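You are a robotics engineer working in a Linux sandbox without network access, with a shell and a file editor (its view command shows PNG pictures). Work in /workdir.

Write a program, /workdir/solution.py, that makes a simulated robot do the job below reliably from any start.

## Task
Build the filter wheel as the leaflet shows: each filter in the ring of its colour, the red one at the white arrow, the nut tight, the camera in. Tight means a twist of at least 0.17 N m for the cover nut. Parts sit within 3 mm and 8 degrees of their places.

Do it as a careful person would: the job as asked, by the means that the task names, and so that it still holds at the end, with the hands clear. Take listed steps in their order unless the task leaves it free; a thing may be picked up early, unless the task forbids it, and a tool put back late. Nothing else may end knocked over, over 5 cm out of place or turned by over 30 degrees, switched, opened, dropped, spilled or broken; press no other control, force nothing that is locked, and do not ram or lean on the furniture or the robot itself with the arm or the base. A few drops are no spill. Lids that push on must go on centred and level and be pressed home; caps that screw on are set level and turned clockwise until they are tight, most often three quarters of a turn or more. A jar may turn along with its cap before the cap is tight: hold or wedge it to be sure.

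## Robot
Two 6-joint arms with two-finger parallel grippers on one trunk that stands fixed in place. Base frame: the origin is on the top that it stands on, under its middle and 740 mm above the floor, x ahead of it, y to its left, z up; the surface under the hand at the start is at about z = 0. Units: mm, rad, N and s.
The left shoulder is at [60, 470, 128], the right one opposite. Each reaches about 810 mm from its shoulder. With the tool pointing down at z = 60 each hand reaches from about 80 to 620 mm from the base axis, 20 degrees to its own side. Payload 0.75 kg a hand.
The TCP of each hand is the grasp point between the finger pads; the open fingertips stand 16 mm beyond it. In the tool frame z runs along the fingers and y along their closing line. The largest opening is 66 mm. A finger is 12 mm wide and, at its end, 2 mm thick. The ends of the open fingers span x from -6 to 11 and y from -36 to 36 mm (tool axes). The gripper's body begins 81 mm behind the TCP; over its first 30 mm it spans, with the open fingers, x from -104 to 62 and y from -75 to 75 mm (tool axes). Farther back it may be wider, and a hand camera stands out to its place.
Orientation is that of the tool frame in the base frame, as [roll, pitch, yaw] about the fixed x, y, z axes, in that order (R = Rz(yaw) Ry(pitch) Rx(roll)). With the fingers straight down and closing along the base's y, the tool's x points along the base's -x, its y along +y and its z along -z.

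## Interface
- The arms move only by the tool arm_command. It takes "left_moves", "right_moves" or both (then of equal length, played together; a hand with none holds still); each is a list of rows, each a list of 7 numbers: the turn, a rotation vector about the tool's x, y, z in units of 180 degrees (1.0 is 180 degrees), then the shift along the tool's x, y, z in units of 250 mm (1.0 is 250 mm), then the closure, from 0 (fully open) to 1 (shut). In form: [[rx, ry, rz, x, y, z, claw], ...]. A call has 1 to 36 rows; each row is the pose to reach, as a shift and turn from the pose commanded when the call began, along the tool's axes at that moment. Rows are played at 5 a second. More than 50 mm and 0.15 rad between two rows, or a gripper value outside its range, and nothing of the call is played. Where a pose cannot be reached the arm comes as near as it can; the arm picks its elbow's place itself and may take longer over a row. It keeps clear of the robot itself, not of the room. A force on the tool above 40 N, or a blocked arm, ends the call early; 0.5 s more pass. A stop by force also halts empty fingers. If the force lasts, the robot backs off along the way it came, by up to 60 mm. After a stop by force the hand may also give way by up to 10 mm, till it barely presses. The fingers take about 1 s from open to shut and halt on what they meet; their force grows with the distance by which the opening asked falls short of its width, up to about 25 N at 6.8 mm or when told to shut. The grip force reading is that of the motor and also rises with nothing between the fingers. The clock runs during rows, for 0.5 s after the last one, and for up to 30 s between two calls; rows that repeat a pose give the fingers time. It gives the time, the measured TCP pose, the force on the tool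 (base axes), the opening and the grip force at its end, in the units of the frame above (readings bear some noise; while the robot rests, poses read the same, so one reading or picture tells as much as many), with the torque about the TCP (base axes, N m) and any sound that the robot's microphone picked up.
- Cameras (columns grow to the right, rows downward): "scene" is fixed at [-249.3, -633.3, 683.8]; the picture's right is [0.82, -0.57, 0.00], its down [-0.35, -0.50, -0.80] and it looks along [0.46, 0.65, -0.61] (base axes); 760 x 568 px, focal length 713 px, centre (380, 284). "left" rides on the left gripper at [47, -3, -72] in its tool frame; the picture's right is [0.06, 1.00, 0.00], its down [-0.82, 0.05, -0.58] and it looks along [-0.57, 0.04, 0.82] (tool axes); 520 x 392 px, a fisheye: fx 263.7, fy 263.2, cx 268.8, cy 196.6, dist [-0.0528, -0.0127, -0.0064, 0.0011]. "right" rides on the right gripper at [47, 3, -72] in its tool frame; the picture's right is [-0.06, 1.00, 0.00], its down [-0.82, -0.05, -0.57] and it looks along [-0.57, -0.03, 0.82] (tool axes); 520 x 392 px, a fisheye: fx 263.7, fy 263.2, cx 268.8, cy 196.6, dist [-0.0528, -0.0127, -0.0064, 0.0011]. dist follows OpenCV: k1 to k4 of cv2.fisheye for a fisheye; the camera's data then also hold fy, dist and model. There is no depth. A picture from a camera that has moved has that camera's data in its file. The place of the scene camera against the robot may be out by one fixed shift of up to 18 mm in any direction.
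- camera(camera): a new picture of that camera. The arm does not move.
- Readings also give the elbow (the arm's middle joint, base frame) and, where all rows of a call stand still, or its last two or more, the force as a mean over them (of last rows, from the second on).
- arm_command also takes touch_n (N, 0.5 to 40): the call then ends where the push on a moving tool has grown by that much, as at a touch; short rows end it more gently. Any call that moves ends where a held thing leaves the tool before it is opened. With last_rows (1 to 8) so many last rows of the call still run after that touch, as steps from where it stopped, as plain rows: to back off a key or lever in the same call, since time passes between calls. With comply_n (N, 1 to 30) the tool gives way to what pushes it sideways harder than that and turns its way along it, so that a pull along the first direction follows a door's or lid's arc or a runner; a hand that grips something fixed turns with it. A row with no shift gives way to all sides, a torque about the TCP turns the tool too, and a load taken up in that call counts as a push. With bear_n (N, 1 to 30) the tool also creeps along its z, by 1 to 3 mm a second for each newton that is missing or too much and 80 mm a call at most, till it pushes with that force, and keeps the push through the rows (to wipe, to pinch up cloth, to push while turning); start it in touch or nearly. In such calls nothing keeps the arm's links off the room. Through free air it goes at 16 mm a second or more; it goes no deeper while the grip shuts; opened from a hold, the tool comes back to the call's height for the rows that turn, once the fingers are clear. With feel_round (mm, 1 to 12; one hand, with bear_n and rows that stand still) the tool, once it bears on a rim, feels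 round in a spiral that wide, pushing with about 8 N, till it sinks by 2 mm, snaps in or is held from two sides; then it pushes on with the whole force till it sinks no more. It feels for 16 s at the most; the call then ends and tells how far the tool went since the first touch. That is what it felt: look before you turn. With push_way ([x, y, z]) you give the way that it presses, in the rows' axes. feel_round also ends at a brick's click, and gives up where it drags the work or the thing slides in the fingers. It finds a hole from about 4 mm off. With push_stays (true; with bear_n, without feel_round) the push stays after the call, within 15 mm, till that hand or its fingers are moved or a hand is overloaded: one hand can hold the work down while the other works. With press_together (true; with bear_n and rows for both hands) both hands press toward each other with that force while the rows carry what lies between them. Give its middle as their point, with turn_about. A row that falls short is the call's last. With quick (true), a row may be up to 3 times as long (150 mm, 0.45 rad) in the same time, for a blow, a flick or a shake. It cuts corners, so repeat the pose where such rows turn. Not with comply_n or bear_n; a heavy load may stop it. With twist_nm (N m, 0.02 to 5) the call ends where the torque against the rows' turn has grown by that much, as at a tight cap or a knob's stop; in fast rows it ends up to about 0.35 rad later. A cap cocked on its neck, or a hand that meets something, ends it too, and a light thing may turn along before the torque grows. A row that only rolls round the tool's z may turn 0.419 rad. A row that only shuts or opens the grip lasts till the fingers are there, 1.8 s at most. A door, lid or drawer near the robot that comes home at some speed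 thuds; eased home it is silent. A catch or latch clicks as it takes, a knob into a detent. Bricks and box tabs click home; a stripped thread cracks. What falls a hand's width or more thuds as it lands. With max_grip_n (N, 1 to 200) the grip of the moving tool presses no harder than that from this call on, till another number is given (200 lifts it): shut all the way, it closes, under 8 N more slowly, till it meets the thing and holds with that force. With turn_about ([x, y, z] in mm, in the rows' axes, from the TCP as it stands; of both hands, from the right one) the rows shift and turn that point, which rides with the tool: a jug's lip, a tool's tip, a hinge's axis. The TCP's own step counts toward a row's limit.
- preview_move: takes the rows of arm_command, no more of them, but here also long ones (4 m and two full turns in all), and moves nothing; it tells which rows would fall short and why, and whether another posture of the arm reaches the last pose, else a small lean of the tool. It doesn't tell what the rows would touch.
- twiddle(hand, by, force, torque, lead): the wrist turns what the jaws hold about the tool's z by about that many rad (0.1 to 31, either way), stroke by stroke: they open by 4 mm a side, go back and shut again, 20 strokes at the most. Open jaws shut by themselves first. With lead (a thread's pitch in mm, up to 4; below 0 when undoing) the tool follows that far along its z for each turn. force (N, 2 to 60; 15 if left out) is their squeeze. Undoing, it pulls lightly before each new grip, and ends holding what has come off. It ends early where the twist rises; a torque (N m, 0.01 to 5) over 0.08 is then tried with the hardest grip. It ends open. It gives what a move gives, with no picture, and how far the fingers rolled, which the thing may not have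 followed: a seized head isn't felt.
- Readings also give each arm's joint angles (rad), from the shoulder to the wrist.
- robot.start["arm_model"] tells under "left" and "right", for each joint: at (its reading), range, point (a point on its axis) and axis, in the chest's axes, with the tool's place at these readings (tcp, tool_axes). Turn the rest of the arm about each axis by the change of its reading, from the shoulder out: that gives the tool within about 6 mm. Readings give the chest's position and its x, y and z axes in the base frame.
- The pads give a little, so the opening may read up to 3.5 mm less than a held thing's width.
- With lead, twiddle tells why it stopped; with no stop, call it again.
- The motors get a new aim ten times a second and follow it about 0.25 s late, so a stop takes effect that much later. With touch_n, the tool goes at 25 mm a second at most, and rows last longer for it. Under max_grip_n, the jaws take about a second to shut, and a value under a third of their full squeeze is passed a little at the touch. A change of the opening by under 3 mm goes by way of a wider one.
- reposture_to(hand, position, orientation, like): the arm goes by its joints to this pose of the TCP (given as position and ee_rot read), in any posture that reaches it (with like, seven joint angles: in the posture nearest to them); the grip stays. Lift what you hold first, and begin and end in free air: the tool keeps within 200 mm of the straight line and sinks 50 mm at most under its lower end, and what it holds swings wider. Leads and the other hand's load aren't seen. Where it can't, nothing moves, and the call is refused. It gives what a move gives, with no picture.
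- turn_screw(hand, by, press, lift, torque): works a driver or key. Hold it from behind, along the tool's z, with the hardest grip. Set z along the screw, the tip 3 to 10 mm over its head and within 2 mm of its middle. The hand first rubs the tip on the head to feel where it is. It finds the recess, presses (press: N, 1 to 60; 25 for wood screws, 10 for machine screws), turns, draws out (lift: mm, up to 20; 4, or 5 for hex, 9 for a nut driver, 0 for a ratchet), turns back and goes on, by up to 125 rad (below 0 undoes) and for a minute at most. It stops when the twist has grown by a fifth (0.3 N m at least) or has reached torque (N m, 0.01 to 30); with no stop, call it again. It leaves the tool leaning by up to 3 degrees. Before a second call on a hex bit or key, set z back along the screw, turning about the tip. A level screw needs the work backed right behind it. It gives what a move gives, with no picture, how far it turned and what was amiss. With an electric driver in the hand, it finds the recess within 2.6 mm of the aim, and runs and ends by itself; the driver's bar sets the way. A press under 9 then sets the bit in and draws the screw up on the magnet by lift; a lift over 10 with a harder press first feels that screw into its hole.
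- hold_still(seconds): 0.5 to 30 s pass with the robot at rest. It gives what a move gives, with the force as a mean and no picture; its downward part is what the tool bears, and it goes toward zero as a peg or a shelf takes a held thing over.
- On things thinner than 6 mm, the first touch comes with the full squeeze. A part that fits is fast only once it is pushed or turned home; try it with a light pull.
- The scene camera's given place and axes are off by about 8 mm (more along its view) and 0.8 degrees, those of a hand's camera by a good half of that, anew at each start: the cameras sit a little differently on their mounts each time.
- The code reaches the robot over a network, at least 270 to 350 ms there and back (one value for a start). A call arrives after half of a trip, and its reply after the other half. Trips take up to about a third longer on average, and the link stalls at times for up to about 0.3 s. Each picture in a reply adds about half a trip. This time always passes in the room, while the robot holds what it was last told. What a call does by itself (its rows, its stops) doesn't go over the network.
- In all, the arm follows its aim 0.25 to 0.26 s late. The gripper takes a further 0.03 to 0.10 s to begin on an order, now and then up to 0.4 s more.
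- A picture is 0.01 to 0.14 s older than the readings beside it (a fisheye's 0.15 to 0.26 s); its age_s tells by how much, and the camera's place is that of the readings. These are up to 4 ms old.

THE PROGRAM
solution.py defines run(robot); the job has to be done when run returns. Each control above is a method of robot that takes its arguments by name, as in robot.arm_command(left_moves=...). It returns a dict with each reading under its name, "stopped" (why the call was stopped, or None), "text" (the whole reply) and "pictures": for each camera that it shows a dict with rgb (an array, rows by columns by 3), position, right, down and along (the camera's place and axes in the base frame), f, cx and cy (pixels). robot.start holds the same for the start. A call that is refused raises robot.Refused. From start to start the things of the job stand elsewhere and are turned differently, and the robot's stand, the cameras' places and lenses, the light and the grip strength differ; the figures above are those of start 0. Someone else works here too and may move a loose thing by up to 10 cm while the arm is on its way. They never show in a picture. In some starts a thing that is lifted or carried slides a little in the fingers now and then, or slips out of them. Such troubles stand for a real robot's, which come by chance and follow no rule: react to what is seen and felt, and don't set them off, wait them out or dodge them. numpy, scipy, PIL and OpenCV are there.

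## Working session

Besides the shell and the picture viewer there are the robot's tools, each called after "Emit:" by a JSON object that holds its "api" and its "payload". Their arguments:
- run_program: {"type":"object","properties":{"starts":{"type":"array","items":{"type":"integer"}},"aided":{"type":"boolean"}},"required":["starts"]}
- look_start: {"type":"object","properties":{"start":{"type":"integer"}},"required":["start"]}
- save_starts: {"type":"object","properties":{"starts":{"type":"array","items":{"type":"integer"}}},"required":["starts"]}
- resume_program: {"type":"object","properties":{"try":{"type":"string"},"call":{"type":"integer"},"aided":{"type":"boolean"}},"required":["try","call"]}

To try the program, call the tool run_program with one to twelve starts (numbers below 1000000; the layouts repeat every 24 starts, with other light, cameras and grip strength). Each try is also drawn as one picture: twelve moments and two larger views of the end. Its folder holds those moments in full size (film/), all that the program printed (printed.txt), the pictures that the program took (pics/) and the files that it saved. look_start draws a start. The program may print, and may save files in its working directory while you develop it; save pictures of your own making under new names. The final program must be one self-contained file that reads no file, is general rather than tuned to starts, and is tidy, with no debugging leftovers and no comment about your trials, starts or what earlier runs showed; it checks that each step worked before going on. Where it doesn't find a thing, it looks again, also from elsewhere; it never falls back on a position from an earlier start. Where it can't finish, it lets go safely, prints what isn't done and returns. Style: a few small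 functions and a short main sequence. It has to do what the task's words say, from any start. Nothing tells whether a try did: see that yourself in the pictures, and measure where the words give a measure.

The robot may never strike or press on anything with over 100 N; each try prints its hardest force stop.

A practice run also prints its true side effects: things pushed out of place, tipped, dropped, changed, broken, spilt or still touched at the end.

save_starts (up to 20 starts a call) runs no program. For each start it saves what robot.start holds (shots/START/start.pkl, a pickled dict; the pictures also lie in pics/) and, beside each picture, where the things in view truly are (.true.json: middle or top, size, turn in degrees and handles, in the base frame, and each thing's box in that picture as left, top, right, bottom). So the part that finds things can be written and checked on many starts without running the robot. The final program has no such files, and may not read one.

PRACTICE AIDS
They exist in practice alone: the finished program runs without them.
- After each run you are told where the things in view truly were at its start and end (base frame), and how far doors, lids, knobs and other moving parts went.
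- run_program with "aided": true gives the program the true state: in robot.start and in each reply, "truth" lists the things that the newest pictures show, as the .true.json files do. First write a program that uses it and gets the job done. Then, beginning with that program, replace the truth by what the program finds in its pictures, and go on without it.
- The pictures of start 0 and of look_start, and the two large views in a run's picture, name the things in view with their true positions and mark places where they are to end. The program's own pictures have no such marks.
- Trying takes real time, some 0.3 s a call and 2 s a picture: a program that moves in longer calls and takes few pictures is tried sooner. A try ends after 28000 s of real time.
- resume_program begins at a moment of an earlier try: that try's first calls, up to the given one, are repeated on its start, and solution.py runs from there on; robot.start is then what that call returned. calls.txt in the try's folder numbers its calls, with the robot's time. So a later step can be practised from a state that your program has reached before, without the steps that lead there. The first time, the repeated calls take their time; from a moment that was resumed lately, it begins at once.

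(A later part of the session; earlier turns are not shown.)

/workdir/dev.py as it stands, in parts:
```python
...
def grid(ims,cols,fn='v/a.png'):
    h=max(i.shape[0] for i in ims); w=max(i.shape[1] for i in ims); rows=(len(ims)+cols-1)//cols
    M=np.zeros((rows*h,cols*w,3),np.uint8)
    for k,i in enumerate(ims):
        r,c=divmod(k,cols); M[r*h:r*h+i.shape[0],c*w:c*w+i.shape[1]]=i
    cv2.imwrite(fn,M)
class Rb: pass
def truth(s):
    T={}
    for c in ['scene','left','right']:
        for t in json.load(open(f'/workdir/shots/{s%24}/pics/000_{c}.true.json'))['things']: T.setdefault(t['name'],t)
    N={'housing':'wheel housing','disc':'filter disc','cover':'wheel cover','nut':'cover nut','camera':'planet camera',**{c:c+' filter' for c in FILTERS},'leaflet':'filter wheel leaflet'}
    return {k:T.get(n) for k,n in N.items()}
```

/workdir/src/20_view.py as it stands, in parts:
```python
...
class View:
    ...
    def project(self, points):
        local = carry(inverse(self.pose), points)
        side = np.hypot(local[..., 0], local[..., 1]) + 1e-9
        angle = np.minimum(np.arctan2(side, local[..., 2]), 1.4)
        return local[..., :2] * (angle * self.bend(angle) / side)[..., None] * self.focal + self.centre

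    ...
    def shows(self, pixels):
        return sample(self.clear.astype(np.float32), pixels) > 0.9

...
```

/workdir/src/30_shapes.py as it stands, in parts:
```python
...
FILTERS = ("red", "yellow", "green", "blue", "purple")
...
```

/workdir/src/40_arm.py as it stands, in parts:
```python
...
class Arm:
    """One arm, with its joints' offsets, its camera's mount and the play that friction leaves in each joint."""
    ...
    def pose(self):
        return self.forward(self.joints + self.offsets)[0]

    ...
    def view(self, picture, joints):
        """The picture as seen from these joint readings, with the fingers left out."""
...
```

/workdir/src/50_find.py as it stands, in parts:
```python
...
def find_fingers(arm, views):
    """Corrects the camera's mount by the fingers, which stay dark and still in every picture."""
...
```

Emit:
{"api": "run_program", "payload": {"starts": [25,27,28,29,31,36,37,39,40,44,46,47], "aided": true}}

```text
start 25: the program ran to its end; ended at 205 s after 110 calls; force stops 0; side effects: none; picture: runs/009_start25/film.png
truly, at the start (base frame, mm): filter disc middle [309.0, 227.0, 20.0], turned -109.0 degrees; red filter middle [217.0, 505.0, 6.0], turned 161.0 degrees; yellow filter middle [89.0, 208.0, 6.0], turned -97.0 degrees; green filter middle [313.0, 391.0, 15.0], turned -120.0 degrees; blue filter middle [253.0, 338.0, 15.0], turned -90.0 degrees; purple filter middle [258.0, 425.0, 13.0], turned -172.0 degrees; wheel cover middle [225.0, -123.0, 25.0], turned -77.0 degrees; planet camera middle [359.0, -259.0, 39.0], turned 106.0 degrees; cover nut middle [189.0, -295.0, 17.0], turned -43.0 degrees; wheel housing middle [264.0, 60.0, 39.0], turned -90.0 degrees; filter wheel board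 middle [265.0, 60.0, 5.0], turned -90.0 degrees; filter wheel leaflet middle [506.0, 68.0, 133.0], turned -89.0 degrees; yellow plug middle [378.0, -366.0, 7.0], turned -90.0 degrees; yellow lead middle [263.0, -398.0, 3.0]
truly, at the end (base frame, mm): filter disc middle [309.0, 227.0, 20.0], turned -109.0 degrees; red filter middle [217.0, 505.0, 6.0], turned 161.0 degrees; yellow filter middle [89.0, 208.0, 6.0], turned -97.0 degrees; green filter middle [313.0, 391.0, 15.0], turned -120.0 degrees; blue filter middle [253.0, 338.0, 15.0], turned -90.0 degrees; purple filter middle [258.0, 425.0, 13.0], turned -172.0 degrees; wheel cover middle [225.0, -123.0, 25.0], turned -77.0 degrees; planet camera middle [359.0, -259.0, 39.0], turned 106.0 degrees; cover nut middle [189.0, -295.0, 17.0], turned -43.0 degrees; red plug middle [376.0, -491.0, 7.0], turned -90.0 degrees; red plug middle [376.0, -555.0, 7.0], turned -90.0 degrees; yellow plug middle [378.0, -430.0, 7.0], turned -90.0 degrees; green plug middle [378.0, -616.0, 7.0], turned -90.0 degrees; red lead middle [263.0, -523.0, 3.0]; yellow plug middle [378.0, -366.0, 7.0], turned -90.0 degrees; yellow lead middle [263.0, -398.0, 3.0]

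start 27: the program ran to its end; ended at 199 s after 109 calls; force stops 0; side effects: none; picture: runs/009_start27/film.png
truly, at the start (base frame, mm): filter disc middle [285.0, 127.0, 20.0], turned -40.0 degrees; red filter middle [188.0, 318.0, 15.0], turned 12.0 degrees; yellow filter middle [112.0, 49.0, 6.0], turned -123.0 degrees; green filter middle [320.0, 240.0, 15.0], turned -90.0 degrees; blue filter middle [253.0, 238.0, 15.0], turned -90.0 degrees; purple filter middle [293.0, 392.0, 6.0], turned 46.0 degrees; wheel cover middle [147.0, -231.0, 23.0], turned -120.0 degrees; planet camera middle [317.0, -385.0, 39.0], turned 52.0 degrees; cover nut middle [191.0, -388.0, 17.0], turned 88.0 degrees; filter wheel leaflet middle [492.0, -49.0, 133.0], turned -89.0 degrees; wheel housing middle [264.0, -40.0, 39.0], turned -90.0 degrees; filter wheel board middle [265.0, -40.0, 5.0], turned -90.0 degrees; yellow plug middle [377.0, -466.0, 7.0], turned -90.0 degrees; yellow lead middle [263.0, -498.0, 3.0]; yellow plug middle [377.0, -530.0, 7.0], turned -90.0 degrees; red plug middle [376.0, -591.0, 7.0], turned -90.0 degrees
truly, at the end (base frame, mm): filter disc middle [266.0, 150.0, 20.0], turned -40.0 degrees; red filter middle [188.0, 318.0, 15.0], turned 12.0 degrees; yellow filter middle [112.0, 49.0, 6.0], turned -123.0 degrees; green filter middle [320.0, 240.0, 15.0], turned -90.0 degrees; blue filter middle [253.0, 238.0, 15.0], turned -90.0 degrees; purple filter middle [293.0, 392.0, 6.0], turned 46.0 degrees; wheel cover middle [147.0, -231.0, 23.0], turned -120.0 degrees; planet camera middle [317.0, -385.0, 39.0], turned 52.0 degrees; cover nut middle [191.0, -388.0, 17.0], turned 88.0 degrees; yellow plug middle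 [377.0, -530.0, 7.0], turned -90.0 degrees; yellow plug middle [377.0, -466.0, 7.0], turned -90.0 degrees; red plug middle [376.0, -591.0, 7.0], turned -90.0 degrees; yellow lead middle [263.0, -498.0, 3.0]; red plug middle [376.0, -655.0, 7.0], turned -90.0 degrees; red lead middle [263.0, -623.0, 3.0]; green plug middle [378.0, -716.0, 7.0], turned -90.0 degrees

start 28: the program ran to its end; ended at 202 s after 109 calls; force stops 0; side effects: none; picture: runs/009_start28/film.png
truly, at the start (base frame, mm): filter disc middle [285.0, 128.0, 20.0], turned -40.0 degrees; red filter middle [186.0, 275.0, 15.0], turned -169.0 degrees; yellow filter middle [193.0, 195.0, 15.0], turned -90.0 degrees; green filter middle [438.0, 284.0, 6.0], turned -111.0 degrees; blue filter middle [253.0, 238.0, 15.0], turned -90.0 degrees; purple filter middle [176.0, 367.0, 6.0], turned 32.0 degrees; wheel cover middle [269.0, -218.0, 25.0], turned -90.0 degrees; planet camera middle [486.0, -368.0, 30.0], turned -22.0 degrees; cover nut middle [226.0, -371.0, 17.0], turned -76.0 degrees; filter wheel leaflet middle [497.0, -89.0, 133.0], turned -88.0 degrees; wheel housing middle [265.0, -40.0, 39.0], turned -90.0 degrees; filter wheel board middle [265.0, -40.0, 5.0], turned -90.0 degrees; yellow plug middle [378.0, -466.0, 7.0], turned -90.0 degrees; yellow lead middle [263.0, -498.0, 3.0]; yellow plug middle [378.0, -530.0, 7.0], turned -90.0 degrees; red plug middle [376.0, -591.0, 7.0], turned -90.0 degrees
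truly, at the end (base frame, mm): filter disc middle [285.0, 128.0, 20.0], turned -40.0 degrees; red filter middle [186.0, 275.0, 15.0], turned -169.0 degrees; yellow filter middle [193.0, 195.0, 15.0], turned -90.0 degrees; green filter middle [438.0, 284.0, 6.0], turned -111.0 degrees; blue filter middle [253.0, 238.0, 15.0], turned -90.0 degrees; purple filter middle [176.0, 367.0, 6.0], turned 32.0 degrees; wheel cover middle [269.0, -218.0, 25.0], turned -90.0 degrees; planet camera middle [486.0, -368.0, 30.0], turned -22.0 degrees; cover nut middle [226.0, -371.0, 17.0], turned -76.0 degrees; yellow plug middle [378.0, -530.0, 7.0], turned -90.0 degrees; yellow plug middle [378.0, -466.0, 7.0], turned -90.0 degrees; red plug middle [376.0, -591.0, 7.0], turned -90.0 degrees; yellow lead middle [263.0, -498.0, 3.0]; red plug middle [376.0, -655.0, 7.0], turned -90.0 degrees; red lead middle [263.0, -623.0, 3.0]; green plug middle [378.0, -716.0, 7.0], turned -90.0 degrees

start 29: the program ran to its end; ended at 198 s after 109 calls; force stops 0; side effects: none; picture: runs/009_start29/film.png
truly, at the start (base frame, mm): filter disc middle [285.0, 228.0, 20.0], turned -40.0 degrees; red filter middle [184.0, 425.0, 13.0], turned -147.0 degrees; yellow filter middle [154.0, 251.0, 11.0], turned -90.0 degrees; green filter middle [331.0, 359.0, 15.0], turned -93.0 degrees; blue filter middle [253.0, 338.0, 15.0], turned -90.0 degrees; purple filter middle [329.0, 431.0, 11.0], turned 85.0 degrees; wheel cover middle [234.0, -123.0, 25.0], turned 85.0 degrees; planet camera middle [275.0, -357.0, 21.0], turned 13.0 degrees; cover nut middle [115.0, -316.0, 8.0], turned 138.0 degrees; wheel housing middle [264.0, 60.0, 39.0], turned -90.0 degrees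; filter wheel board middle [265.0, 60.0, 5.0], turned -90.0 degrees; filter wheel leaflet middle [509.0, 115.0, 133.0], turned -91.0 degrees; yellow plug middle [378.0, -366.0, 7.0], turned -90.0 degrees; yellow lead middle [263.0, -398.0, 3.0]
truly, at the end (base frame, mm): filter disc middle [285.0, 228.0, 20.0], turned -40.0 degrees; red filter middle [184.0, 425.0, 13.0], turned -147.0 degrees; yellow filter middle [154.0, 251.0, 11.0], turned -90.0 degrees; green filter middle [331.0, 359.0, 15.0], turned -93.0 degrees; blue filter middle [253.0, 338.0, 15.0], turned -90.0 degrees; purple filter middle [329.0, 431.0, 11.0], turned 85.0 degrees; wheel cover middle [234.0, -123.0, 25.0], turned 85.0 degrees; planet camera middle [275.0, -357.0, 21.0], turned 13.0 degrees; cover nut middle [115.0, -316.0, 8.0], turned 138.0 degrees; red plug middle [376.0, -491.0, 7.0], turned -90.0 degrees; red plug middle [376.0, -555.0, 7.0], turned -90.0 degrees; yellow plug middle [378.0, -430.0, 7.0], turned -90.0 degrees; green plug middle [378.0, -616.0, 7.0], turned -90.0 degrees; red lead middle [263.0, -523.0, 3.0]; yellow plug middle [378.0, -366.0, 7.0], turned -90.0 degrees; yellow lead middle [263.0, -398.0, 3.0]

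start 31: the program ran to its end; ended at 214 s after 109 calls; force stops 0; side effects: none; picture: runs/009_start31/film.png
truly, at the start (base frame, mm): filter disc middle [285.0, 128.0, 20.0], turned -40.0 degrees; red filter middle [139.0, 365.0, 6.0], turned 89.0 degrees; yellow filter middle [91.0, 165.0, 6.0], turned -31.0 degrees; green filter middle [370.0, 249.0, 13.0], turned -20.0 degrees; blue filter middle [256.0, 257.0, 15.0], turned -73.0 degrees; purple filter middle [314.0, 369.0, 6.0], turned 162.0 degrees; wheel cover middle [123.0, -235.0, 21.0], turned 8.0 degrees; planet camera middle [416.0, -423.0, 19.0], turned 43.0 degrees; cover nut middle [205.0, -414.0, 13.0], turned 1.0 degrees; filter wheel leaflet middle [504.0, -33.0, 133.0], turned -95.0 degrees; wheel housing middle [265.0, -40.0, 39.0], turned -90.0 degrees; filter wheel board middle [265.0, -40.0, 5.0], turned -90.0 degrees; yellow plug middle [377.0, -466.0, 7.0], turned -92.0 degrees; yellow lead middle [263.0, -498.0, 3.0]
truly, at the end (base frame, mm): filter disc middle [285.0, 128.0, 20.0], turned -40.0 degrees; red filter middle [139.0, 365.0, 6.0], turned 89.0 degrees; green filter middle [370.0, 249.0, 13.0], turned -20.0 degrees; blue filter middle [256.0, 257.0, 15.0], turned -73.0 degrees; purple filter middle [314.0, 369.0, 6.0], turned 162.0 degrees; wheel cover middle [123.0, -235.0, 21.0], turned 8.0 degrees; planet camera middle [416.0, -423.0, 19.0], turned 43.0 degrees; cover nut middle [205.0, -414.0, 13.0], turned 1.0 degrees; yellow plug middle [378.0, -530.0, 7.0], turned -90.0 degrees; yellow plug middle [377.0, -466.0, 7.0], turned -92.0 degrees; red plug middle [376.0, -591.0, 7.0], turned -90.0 degrees; yellow lead middle [263.0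, -498.0, 3.0]; red plug middle [376.0, -655.0, 7.0], turned -90.0 degrees; red lead middle [263.0, -623.0, 3.0]; green plug middle [378.0, -716.0, 7.0], turned -90.0 degrees; wiring chart middle [634.0, -810.0, 133.0], turned -90.0 degrees

start 36: the program ran to its end; ended at 203 s after 109 calls; force stops 0; side effects: none; picture: runs/009_start36/film.png
truly, at the start (base frame, mm): filter disc middle [285.0, 177.0, 20.0], turned -40.0 degrees; red filter middle [190.0, 377.0, 12.0], turned -54.0 degrees; yellow filter middle [193.0, 245.0, 15.0], turned -90.0 degrees; green filter middle [487.0, 281.0, 6.0], turned -52.0 degrees; blue filter middle [253.0, 288.0, 15.0], turned -90.0 degrees; purple filter middle [307.0, 349.0, 15.0], turned 83.0 degrees; wheel cover middle [192.0, -164.0, 25.0], turned -178.0 degrees; planet camera middle [293.0, -331.0, 39.0], turned -116.0 degrees; cover nut middle [218.0, -365.0, 12.0], turned 3.0 degrees; filter wheel leaflet middle [494.0, 12.0, 133.0], turned -89.0 degrees; wheel housing middle [264.0, 10.0, 39.0], turned -90.0 degrees; filter wheel board middle [265.0, 10.0, 5.0], turned -90.0 degrees; yellow plug middle [377.0, -416.0, 7.0], turned -90.0 degrees; yellow lead middle [263.0, -448.0, 3.0]; yellow plug middle [377.0, -480.0, 7.0], turned -90.0 degrees
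truly, at the end (base frame, mm): filter disc middle [285.0, 177.0, 20.0], turned -40.0 degrees; red filter middle [190.0, 377.0, 12.0], turned -54.0 degrees; yellow filter middle [193.0, 245.0, 15.0], turned -90.0 degrees; green filter middle [487.0, 281.0, 6.0], turned -52.0 degrees; blue filter middle [253.0, 288.0, 15.0], turned -90.0 degrees; purple filter middle [307.0, 349.0, 15.0], turned 83.0 degrees; wheel cover middle [192.0, -164.0, 25.0], turned -178.0 degrees; planet camera middle [293.0, -331.0, 39.0], turned -116.0 degrees; cover nut middle [218.0, -365.0, 12.0], turned 3.0 degrees; yellow plug middle [377.0, -480.0, 7.0], turned -90.0 degrees; red plug middle [376.0, -541.0, 7.0], turned -90.0 degrees; yellow plug middle [377.0, -416.0, 7.0], turned -90.0 degrees; red plug middle [376.0, -605.0, 7.0], turned -90.0 degrees; yellow lead middle [263.0, -448.0, 3.0]; red lead middle [263.0, -573.0, 3.0]; green plug middle [378.0, -666.0, 7.0], turned -90.0 degrees

start 37: the program ran to its end; ended at 197 s after 110 calls; force stops 0; side effects: none; picture: runs/009_start37/film.png
truly, at the start (base frame, mm): filter disc middle [285.0, 228.0, 20.0], turned -40.0 degrees; red filter middle [198.0, 427.0, 12.0], turned -140.0 degrees; yellow filter middle [11.0, 288.0, 6.0], turned 178.0 degrees; green filter middle [320.0, 340.0, 15.0], turned -90.0 degrees; blue filter middle [253.0, 338.0, 15.0], turned -90.0 degrees; purple filter middle [308.0, 408.0, 15.0], turned 56.0 degrees; wheel cover middle [221.0, -131.0, 25.0], turned -7.0 degrees; planet camera middle [321.0, -276.0, 39.0], turned 5.0 degrees; cover nut middle [233.0, -247.0, 17.0], turned 0.0 degrees; wheel housing middle [264.0, 60.0, 39.0], turned -90.0 degrees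; filter wheel board middle [265.0, 60.0, 5.0], turned -90.0 degrees; filter wheel leaflet middle [503.0, 51.0, 133.0], turned -94.0 degrees; yellow plug middle [378.0, -366.0, 7.0], turned -90.0 degrees; yellow lead middle [263.0, -398.0, 3.0]
truly, at the end (base frame, mm): filter disc middle [285.0, 228.0, 20.0], turned -40.0 degrees; red filter middle [198.0, 427.0, 12.0], turned -140.0 degrees; yellow filter middle [11.0, 288.0, 6.0], turned 178.0 degrees; green filter middle [320.0, 340.0, 15.0], turned -90.0 degrees; blue filter middle [253.0, 338.0, 15.0], turned -90.0 degrees; purple filter middle [308.0, 408.0, 15.0], turned 56.0 degrees; wheel cover middle [221.0, -131.0, 25.0], turned -7.0 degrees; planet camera middle [321.0, -276.0, 39.0], turned 5.0 degrees; cover nut middle [233.0, -247.0, 17.0], turned 0.0 degrees; red plug middle [376.0, -491.0, 7.0], turned -90.0 degrees; red plug middle [376.0, -555.0, 7.0], turned -90.0 degrees; yellow plug middle [378.0, -430.0, 7.0], turned -90.0 degrees; green plug middle [378.0, -616.0, 7.0], turned -90.0 degrees; red lead middle [263.0, -523.0, 3.0]; yellow plug middle [378.0, -366.0, 7.0], turned -90.0 degrees; yellow lead middle [263.0, -398.0, 3.0]

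start 39: the program ran to its end; ended at 216 s after 109 calls; force stops 0; side effects: none; picture: runs/009_start39/film.png
truly, at the start (base frame, mm): filter disc middle [285.0, 127.0, 20.0], turned -40.0 degrees; red filter middle [269.0, 400.0, 6.0], turned -73.0 degrees; yellow filter middle [193.0, 195.0, 15.0], turned -90.0 degrees; green filter middle [308.0, 271.0, 15.0], turned -22.0 degrees; blue filter middle [253.0, 238.0, 15.0], turned -90.0 degrees; purple filter middle [440.0, 223.0, 6.0], turned -171.0 degrees; wheel cover middle [269.0, -218.0, 25.0], turned -90.0 degrees; planet camera middle [418.0, -281.0, 19.0], turned 93.0 degrees; cover nut middle [225.0, -348.0, 17.0], turned 164.0 degrees; filter wheel leaflet middle [488.0, -36.0, 133.0], turned -90.0 degrees; wheel housing middle [264.0, -40.0, 39.0], turned -90.0 degrees; filter wheel board middle [265.0, -40.0, 5.0], turned -90.0 degrees; yellow plug middle [377.0, -466.0, 7.0], turned -90.0 degrees; yellow lead middle [263.0, -498.0, 3.0]
truly, at the end (base frame, mm): filter disc middle [285.0, 127.0, 20.0], turned -40.0 degrees; red filter middle [269.0, 400.0, 6.0], turned -73.0 degrees; yellow filter middle [193.0, 195.0, 15.0], turned -90.0 degrees; green filter middle [308.0, 271.0, 15.0], turned -22.0 degrees; blue filter middle [253.0, 238.0, 15.0], turned -90.0 degrees; purple filter middle [440.0, 223.0, 6.0], turned -171.0 degrees; wheel cover middle [269.0, -218.0, 25.0], turned -90.0 degrees; planet camera middle [418.0, -281.0, 19.0], turned 93.0 degrees; cover nut middle [225.0, -348.0, 17.0], turned 164.0 degrees; yellow plug middle [377.0, -530.0, 7.0], turned -90.0 degrees; yellow plug middle [377.0, -466.0, 7.0], turned -90.0 degrees; red plug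 middle [376.0, -591.0, 7.0], turned -90.0 degrees; yellow lead middle [263.0, -498.0, 3.0]; red plug middle [376.0, -655.0, 7.0], turned -90.0 degrees; red lead middle [263.0, -623.0, 3.0]; green plug middle [378.0, -716.0, 7.0], turned -90.0 degrees

start 40: the program ran to its end; ended at 204 s after 109 calls; force stops 0; side effects: none; picture: runs/009_start40/film.png
truly, at the start (base frame, mm): filter disc middle [285.0, 128.0, 20.0], turned -40.0 degrees; red filter middle [218.0, 307.0, 15.0], turned -121.0 degrees; yellow filter middle [193.0, 195.0, 15.0], turned -90.0 degrees; green filter middle [475.0, 198.0, 6.0], turned -42.0 degrees; blue filter middle [264.0, 252.0, 15.0], turned -69.0 degrees; purple filter middle [465.0, 273.0, 6.0], turned 75.0 degrees; wheel cover middle [229.0, -223.0, 25.0], turned -77.0 degrees; planet camera middle [303.0, -456.0, 21.0], turned 168.0 degrees; cover nut middle [231.0, -368.0, 17.0], turned 15.0 degrees; filter wheel leaflet middle [506.0, -96.0, 133.0], turned -90.0 degrees; wheel housing middle [265.0, -40.0, 39.0], turned -90.0 degrees; filter wheel board middle [265.0, -40.0, 5.0], turned -90.0 degrees; yellow plug middle [378.0, -466.0, 7.0], turned -90.0 degrees; yellow lead middle [263.0, -498.0, 3.0]
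truly, at the end (base frame, mm): filter disc middle [285.0, 128.0, 20.0], turned -40.0 degrees; red filter middle [218.0, 307.0, 15.0], turned -121.0 degrees; yellow filter middle [193.0, 195.0, 15.0], turned -90.0 degrees; green filter middle [475.0, 198.0, 6.0], turned -42.0 degrees; blue filter middle [264.0, 252.0, 15.0], turned -69.0 degrees; purple filter middle [465.0, 273.0, 6.0], turned 75.0 degrees; wheel cover middle [229.0, -223.0, 25.0], turned -77.0 degrees; planet camera middle [303.0, -456.0, 21.0], turned 168.0 degrees; cover nut middle [231.0, -368.0, 17.0], turned 15.0 degrees; yellow plug middle [378.0, -530.0, 7.0], turned -90.0 degrees; yellow plug middle [378.0, -466.0, 7.0], turned -90.0 degrees; red plug middle [376.0, -591.0, 7.0], turned -90.0 degrees; yellow lead middle [263.0, -498.0, 3.0]; red plug middle [376.0, -655.0, 7.0], turned -90.0 degrees; red lead middle [263.0, -623.0, 3.0]; green plug middle [378.0, -716.0, 7.0], turned -90.0 degrees

start 44: the program ran to its end; ended at 205 s after 110 calls; force stops 0; side effects: none; picture: runs/009_start44/film.png
truly, at the start (base frame, mm): filter disc middle [285.0, 227.0, 20.0], turned -40.0 degrees; red filter middle [262.0, 511.0, 6.0], turned -60.0 degrees; yellow filter middle [57.0, 273.0, 6.0], turned -136.0 degrees; green filter middle [320.0, 340.0, 15.0], turned -90.0 degrees; blue filter middle [253.0, 338.0, 15.0], turned -90.0 degrees; purple filter middle [263.0, 395.0, 15.0], turned 54.0 degrees; wheel cover middle [269.0, -118.0, 25.0], turned -90.0 degrees; planet camera middle [262.0, -349.0, 20.0], turned -171.0 degrees; cover nut middle [182.0, -268.0, 17.0], turned -87.0 degrees; wheel housing middle [264.0, 60.0, 39.0], turned -90.0 degrees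; filter wheel board middle [265.0, 60.0, 5.0], turned -90.0 degrees; filter wheel leaflet middle [496.0, 192.0, 133.0], turned -93.0 degrees; yellow plug middle [377.0, -366.0, 7.0], turned -90.0 degrees; yellow lead middle [263.0, -398.0, 3.0]
truly, at the end (base frame, mm): filter disc middle [285.0, 227.0, 20.0], turned -40.0 degrees; red filter middle [262.0, 511.0, 6.0], turned -60.0 degrees; yellow filter middle [57.0, 273.0, 6.0], turned -136.0 degrees; green filter middle [320.0, 340.0, 15.0], turned -90.0 degrees; blue filter middle [253.0, 338.0, 15.0], turned -90.0 degrees; purple filter middle [263.0, 395.0, 15.0], turned 54.0 degrees; wheel cover middle [269.0, -118.0, 25.0], turned -90.0 degrees; planet camera middle [262.0, -349.0, 20.0], turned -171.0 degrees; cover nut middle [182.0, -268.0, 17.0], turned -87.0 degrees; red plug middle [376.0, -491.0, 7.0], turned -90.0 degrees; red plug middle [376.0, -555.0, 7.0], turned -90.0 degrees; yellow plug middle [377.0, -430.0, 7.0], turned -90.0 degrees; green plug middle [378.0, -616.0, 7.0], turned -90.0 degrees; red lead middle [263.0, -523.0, 3.0]; yellow plug middle [377.0, -366.0, 7.0], turned -90.0 degrees; yellow lead middle [263.0, -398.0, 3.0]

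start 46: the program ran to its end; ended at 208 s after 109 calls; force stops 0; side effects: none; picture: runs/009_start46/film.png
truly, at the start (base frame, mm): filter disc middle [285.0, 128.0, 20.0], turned -40.0 degrees; red filter middle [188.0, 308.0, 15.0], turned -135.0 degrees; yellow filter middle [96.0, 23.0, 6.0], turned 8.0 degrees; green filter middle [320.0, 240.0, 15.0], turned -90.0 degrees; blue filter middle [253.0, 238.0, 15.0], turned -90.0 degrees; purple filter middle [249.0, 367.0, 6.0], turned -63.0 degrees; wheel cover middle [269.0, -218.0, 25.0], turned -90.0 degrees; planet camera middle [334.0, -337.0, 39.0], turned 20.0 degrees; cover nut middle [203.0, -375.0, 17.0], turned 145.0 degrees; filter wheel leaflet middle [496.0, -58.0, 133.0], turned -90.0 degrees; wheel housing middle [265.0, -40.0, 39.0], turned -90.0 degrees; filter wheel board middle [265.0, -40.0, 5.0], turned -90.0 degrees; yellow plug middle [378.0, -466.0, 7.0], turned -90.0 degrees; yellow lead middle [263.0, -498.0, 3.0]; yellow plug middle [378.0, -530.0, 7.0], turned -90.0 degrees; red plug middle [376.0, -591.0, 7.0], turned -90.0 degrees
truly, at the end (base frame, mm): filter disc middle [285.0, 128.0, 20.0], turned -40.0 degrees; red filter middle [188.0, 308.0, 15.0], turned -135.0 degrees; yellow filter middle [96.0, 23.0, 6.0], turned 8.0 degrees; green filter middle [320.0, 240.0, 15.0], turned -90.0 degrees; blue filter middle [253.0, 238.0, 15.0], turned -90.0 degrees; purple filter middle [249.0, 367.0, 6.0], turned -63.0 degrees; wheel cover middle [269.0, -218.0, 25.0], turned -90.0 degrees; planet camera middle [334.0, -337.0, 39.0], turned 20.0 degrees; cover nut middle [203.0, -375.0, 17.0], turned 145.0 degrees; yellow plug middle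 [378.0, -530.0, 7.0], turned -90.0 degrees; yellow plug middle [378.0, -466.0, 7.0], turned -90.0 degrees; red plug middle [376.0, -591.0, 7.0], turned -90.0 degrees; yellow lead middle [263.0, -498.0, 3.0]; red plug middle [376.0, -655.0, 7.0], turned -90.0 degrees; red lead middle [263.0, -623.0, 3.0]; green plug middle [378.0, -716.0, 7.0], turned -90.0 degrees

start 47: the program ran to its end; ended at 198 s after 108 calls; force stops 0; side effects: none; picture: runs/009_start47/film.png
truly, at the start (base frame, mm): filter disc middle [285.0, 127.0, 20.0], turned -40.0 degrees; red filter middle [167.0, 325.0, 13.0], turned 10.0 degrees; yellow filter middle [107.0, 171.0, 6.0], turned 117.0 degrees; green filter middle [320.0, 240.0, 15.0], turned -90.0 degrees; blue filter middle [253.0, 238.0, 15.0], turned -90.0 degrees; purple filter middle [239.0, 325.0, 13.0], turned 130.0 degrees; wheel cover middle [99.0, -202.0, 20.0], turned 87.0 degrees; planet camera middle [331.0, -327.0, 39.0], turned -138.0 degrees; cover nut middle [183.0, -329.0, 17.0], turned -153.0 degrees; filter wheel leaflet middle [501.0, -161.0, 133.0], turned -88.0 degrees; wheel housing middle [264.0, -40.0, 39.0], turned -90.0 degrees; filter wheel board middle [265.0, -40.0, 5.0], turned -90.0 degrees; yellow plug middle [377.0, -466.0, 7.0], turned -90.0 degrees; yellow lead middle [263.0, -498.0, 3.0]; yellow plug middle [377.0, -530.0, 7.0], turned -90.0 degrees; red plug middle [376.0, -591.0, 7.0], turned -90.0 degrees
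truly, at the end (base frame, mm): filter disc middle [285.0, 127.0, 20.0], turned -40.0 degrees; red filter middle [167.0, 325.0, 13.0], turned 10.0 degrees; yellow filter middle [107.0, 171.0, 6.0], turned 117.0 degrees; green filter middle [320.0, 240.0, 15.0], turned -90.0 degrees; blue filter middle [253.0, 238.0, 15.0], turned -90.0 degrees; purple filter middle [239.0, 325.0, 13.0], turned 130.0 degrees; wheel cover middle [99.0, -202.0, 20.0], turned 87.0 degrees; planet camera middle [331.0, -327.0, 39.0], turned -138.0 degrees; cover nut middle [239.0, -372.0, 17.0], turned -144.0 degrees; yellow plug middle [377.0, -530.0, 7.0], turned -90.0 degrees; yellow plug middle [377.0, -466.0, 7.0], turned -90.0 degrees; red plug middle [376.0, -591.0, 7.0], turned -90.0 degrees; yellow lead middle [263.0, -498.0, 3.0]; red plug middle [376.0, -655.0, 7.0], turned -90.0 degrees; red lead middle [263.0, -623.0, 3.0]; green plug middle [378.0, -716.0, 7.0], turned -90.0 degrees
wheel cover row 1 steps farther than a row can; nothing moved
```

```bash
cd /workdir && cat >> dev.py <<'E'
SS=[25,27,28,29,31,36,37,39,40,44,46,47]
NAMES={'housing':'wheel housing','disc':'filter disc','cover':'wheel cover','nut':'cover nut','camera':'planet camera',**{c:c+' filter' for c in FILTERS}}
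def load(s):
    st,LOG=pickle.load(open(f'/workdir/runs/009_start{s}/log.pkl','rb')); rb=Rb(); rb.start=st; out={}
    for side in('left','right'):
        A=Arm(rb,side); L=[l for l in LOG if l[0]==side]
        find_fingers(A,[A.view(l[2],l[3]) for l in L if l[1]=='survey']); out[side]=(A,L)
    return out
def crop(v,c,half,n=130):
    u=v.project(np.array(c,float)); d=np.linalg.norm(v.pose[:3,3]-c); w=int(2*half*264/d)
    im=cv2.getRectSubPix(np.uint8(v.rgb),(w,w),tuple(map(float,u)))[::-1,::-1,::-1]
    return cv2.resize(im,(n,n),interpolation=cv2.INTER_CUBIC)
E
cat > h8.py <<'E'
from dev import *
rows=[]
for s in SS:
    D=load(s); A,L=D['right']; T=truth(s); r=[]
    c=np.array(T['nut']['centre'])
    V=[A.view(l[2],l[3]) for l in L if l[1]=='survey']
    V=sorted([v for v in V if v.shows(v.project(c[None]))[0]],key=lambda v:np.linalg.norm(v.pose[:3,3]-c))[:4]
    r=[crop(v,c,40) for v in V]+[np.zeros((130,130,3),np.uint8)]*(4-len(V))
    for n,h in(('nut',32),('camera',50)):
        for l in L:
            if l[1]==NAMES[n]: r.append(crop(A.view(l[2],l[3]),np.array([t['centre'] for t in l[5] if t['name']==NAMES[n]][0]),h))
    A,L=D['left']
    for n in('red','purple'):
        for l in L:
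            if l[1]==NAMES[n]: r.append(crop(A.view(l[2],l[3]),np.array(T[n]['centre']),32))
    rows+=r
grid(rows,12)
E
python3 h8.py
```

```text
(no output)
```

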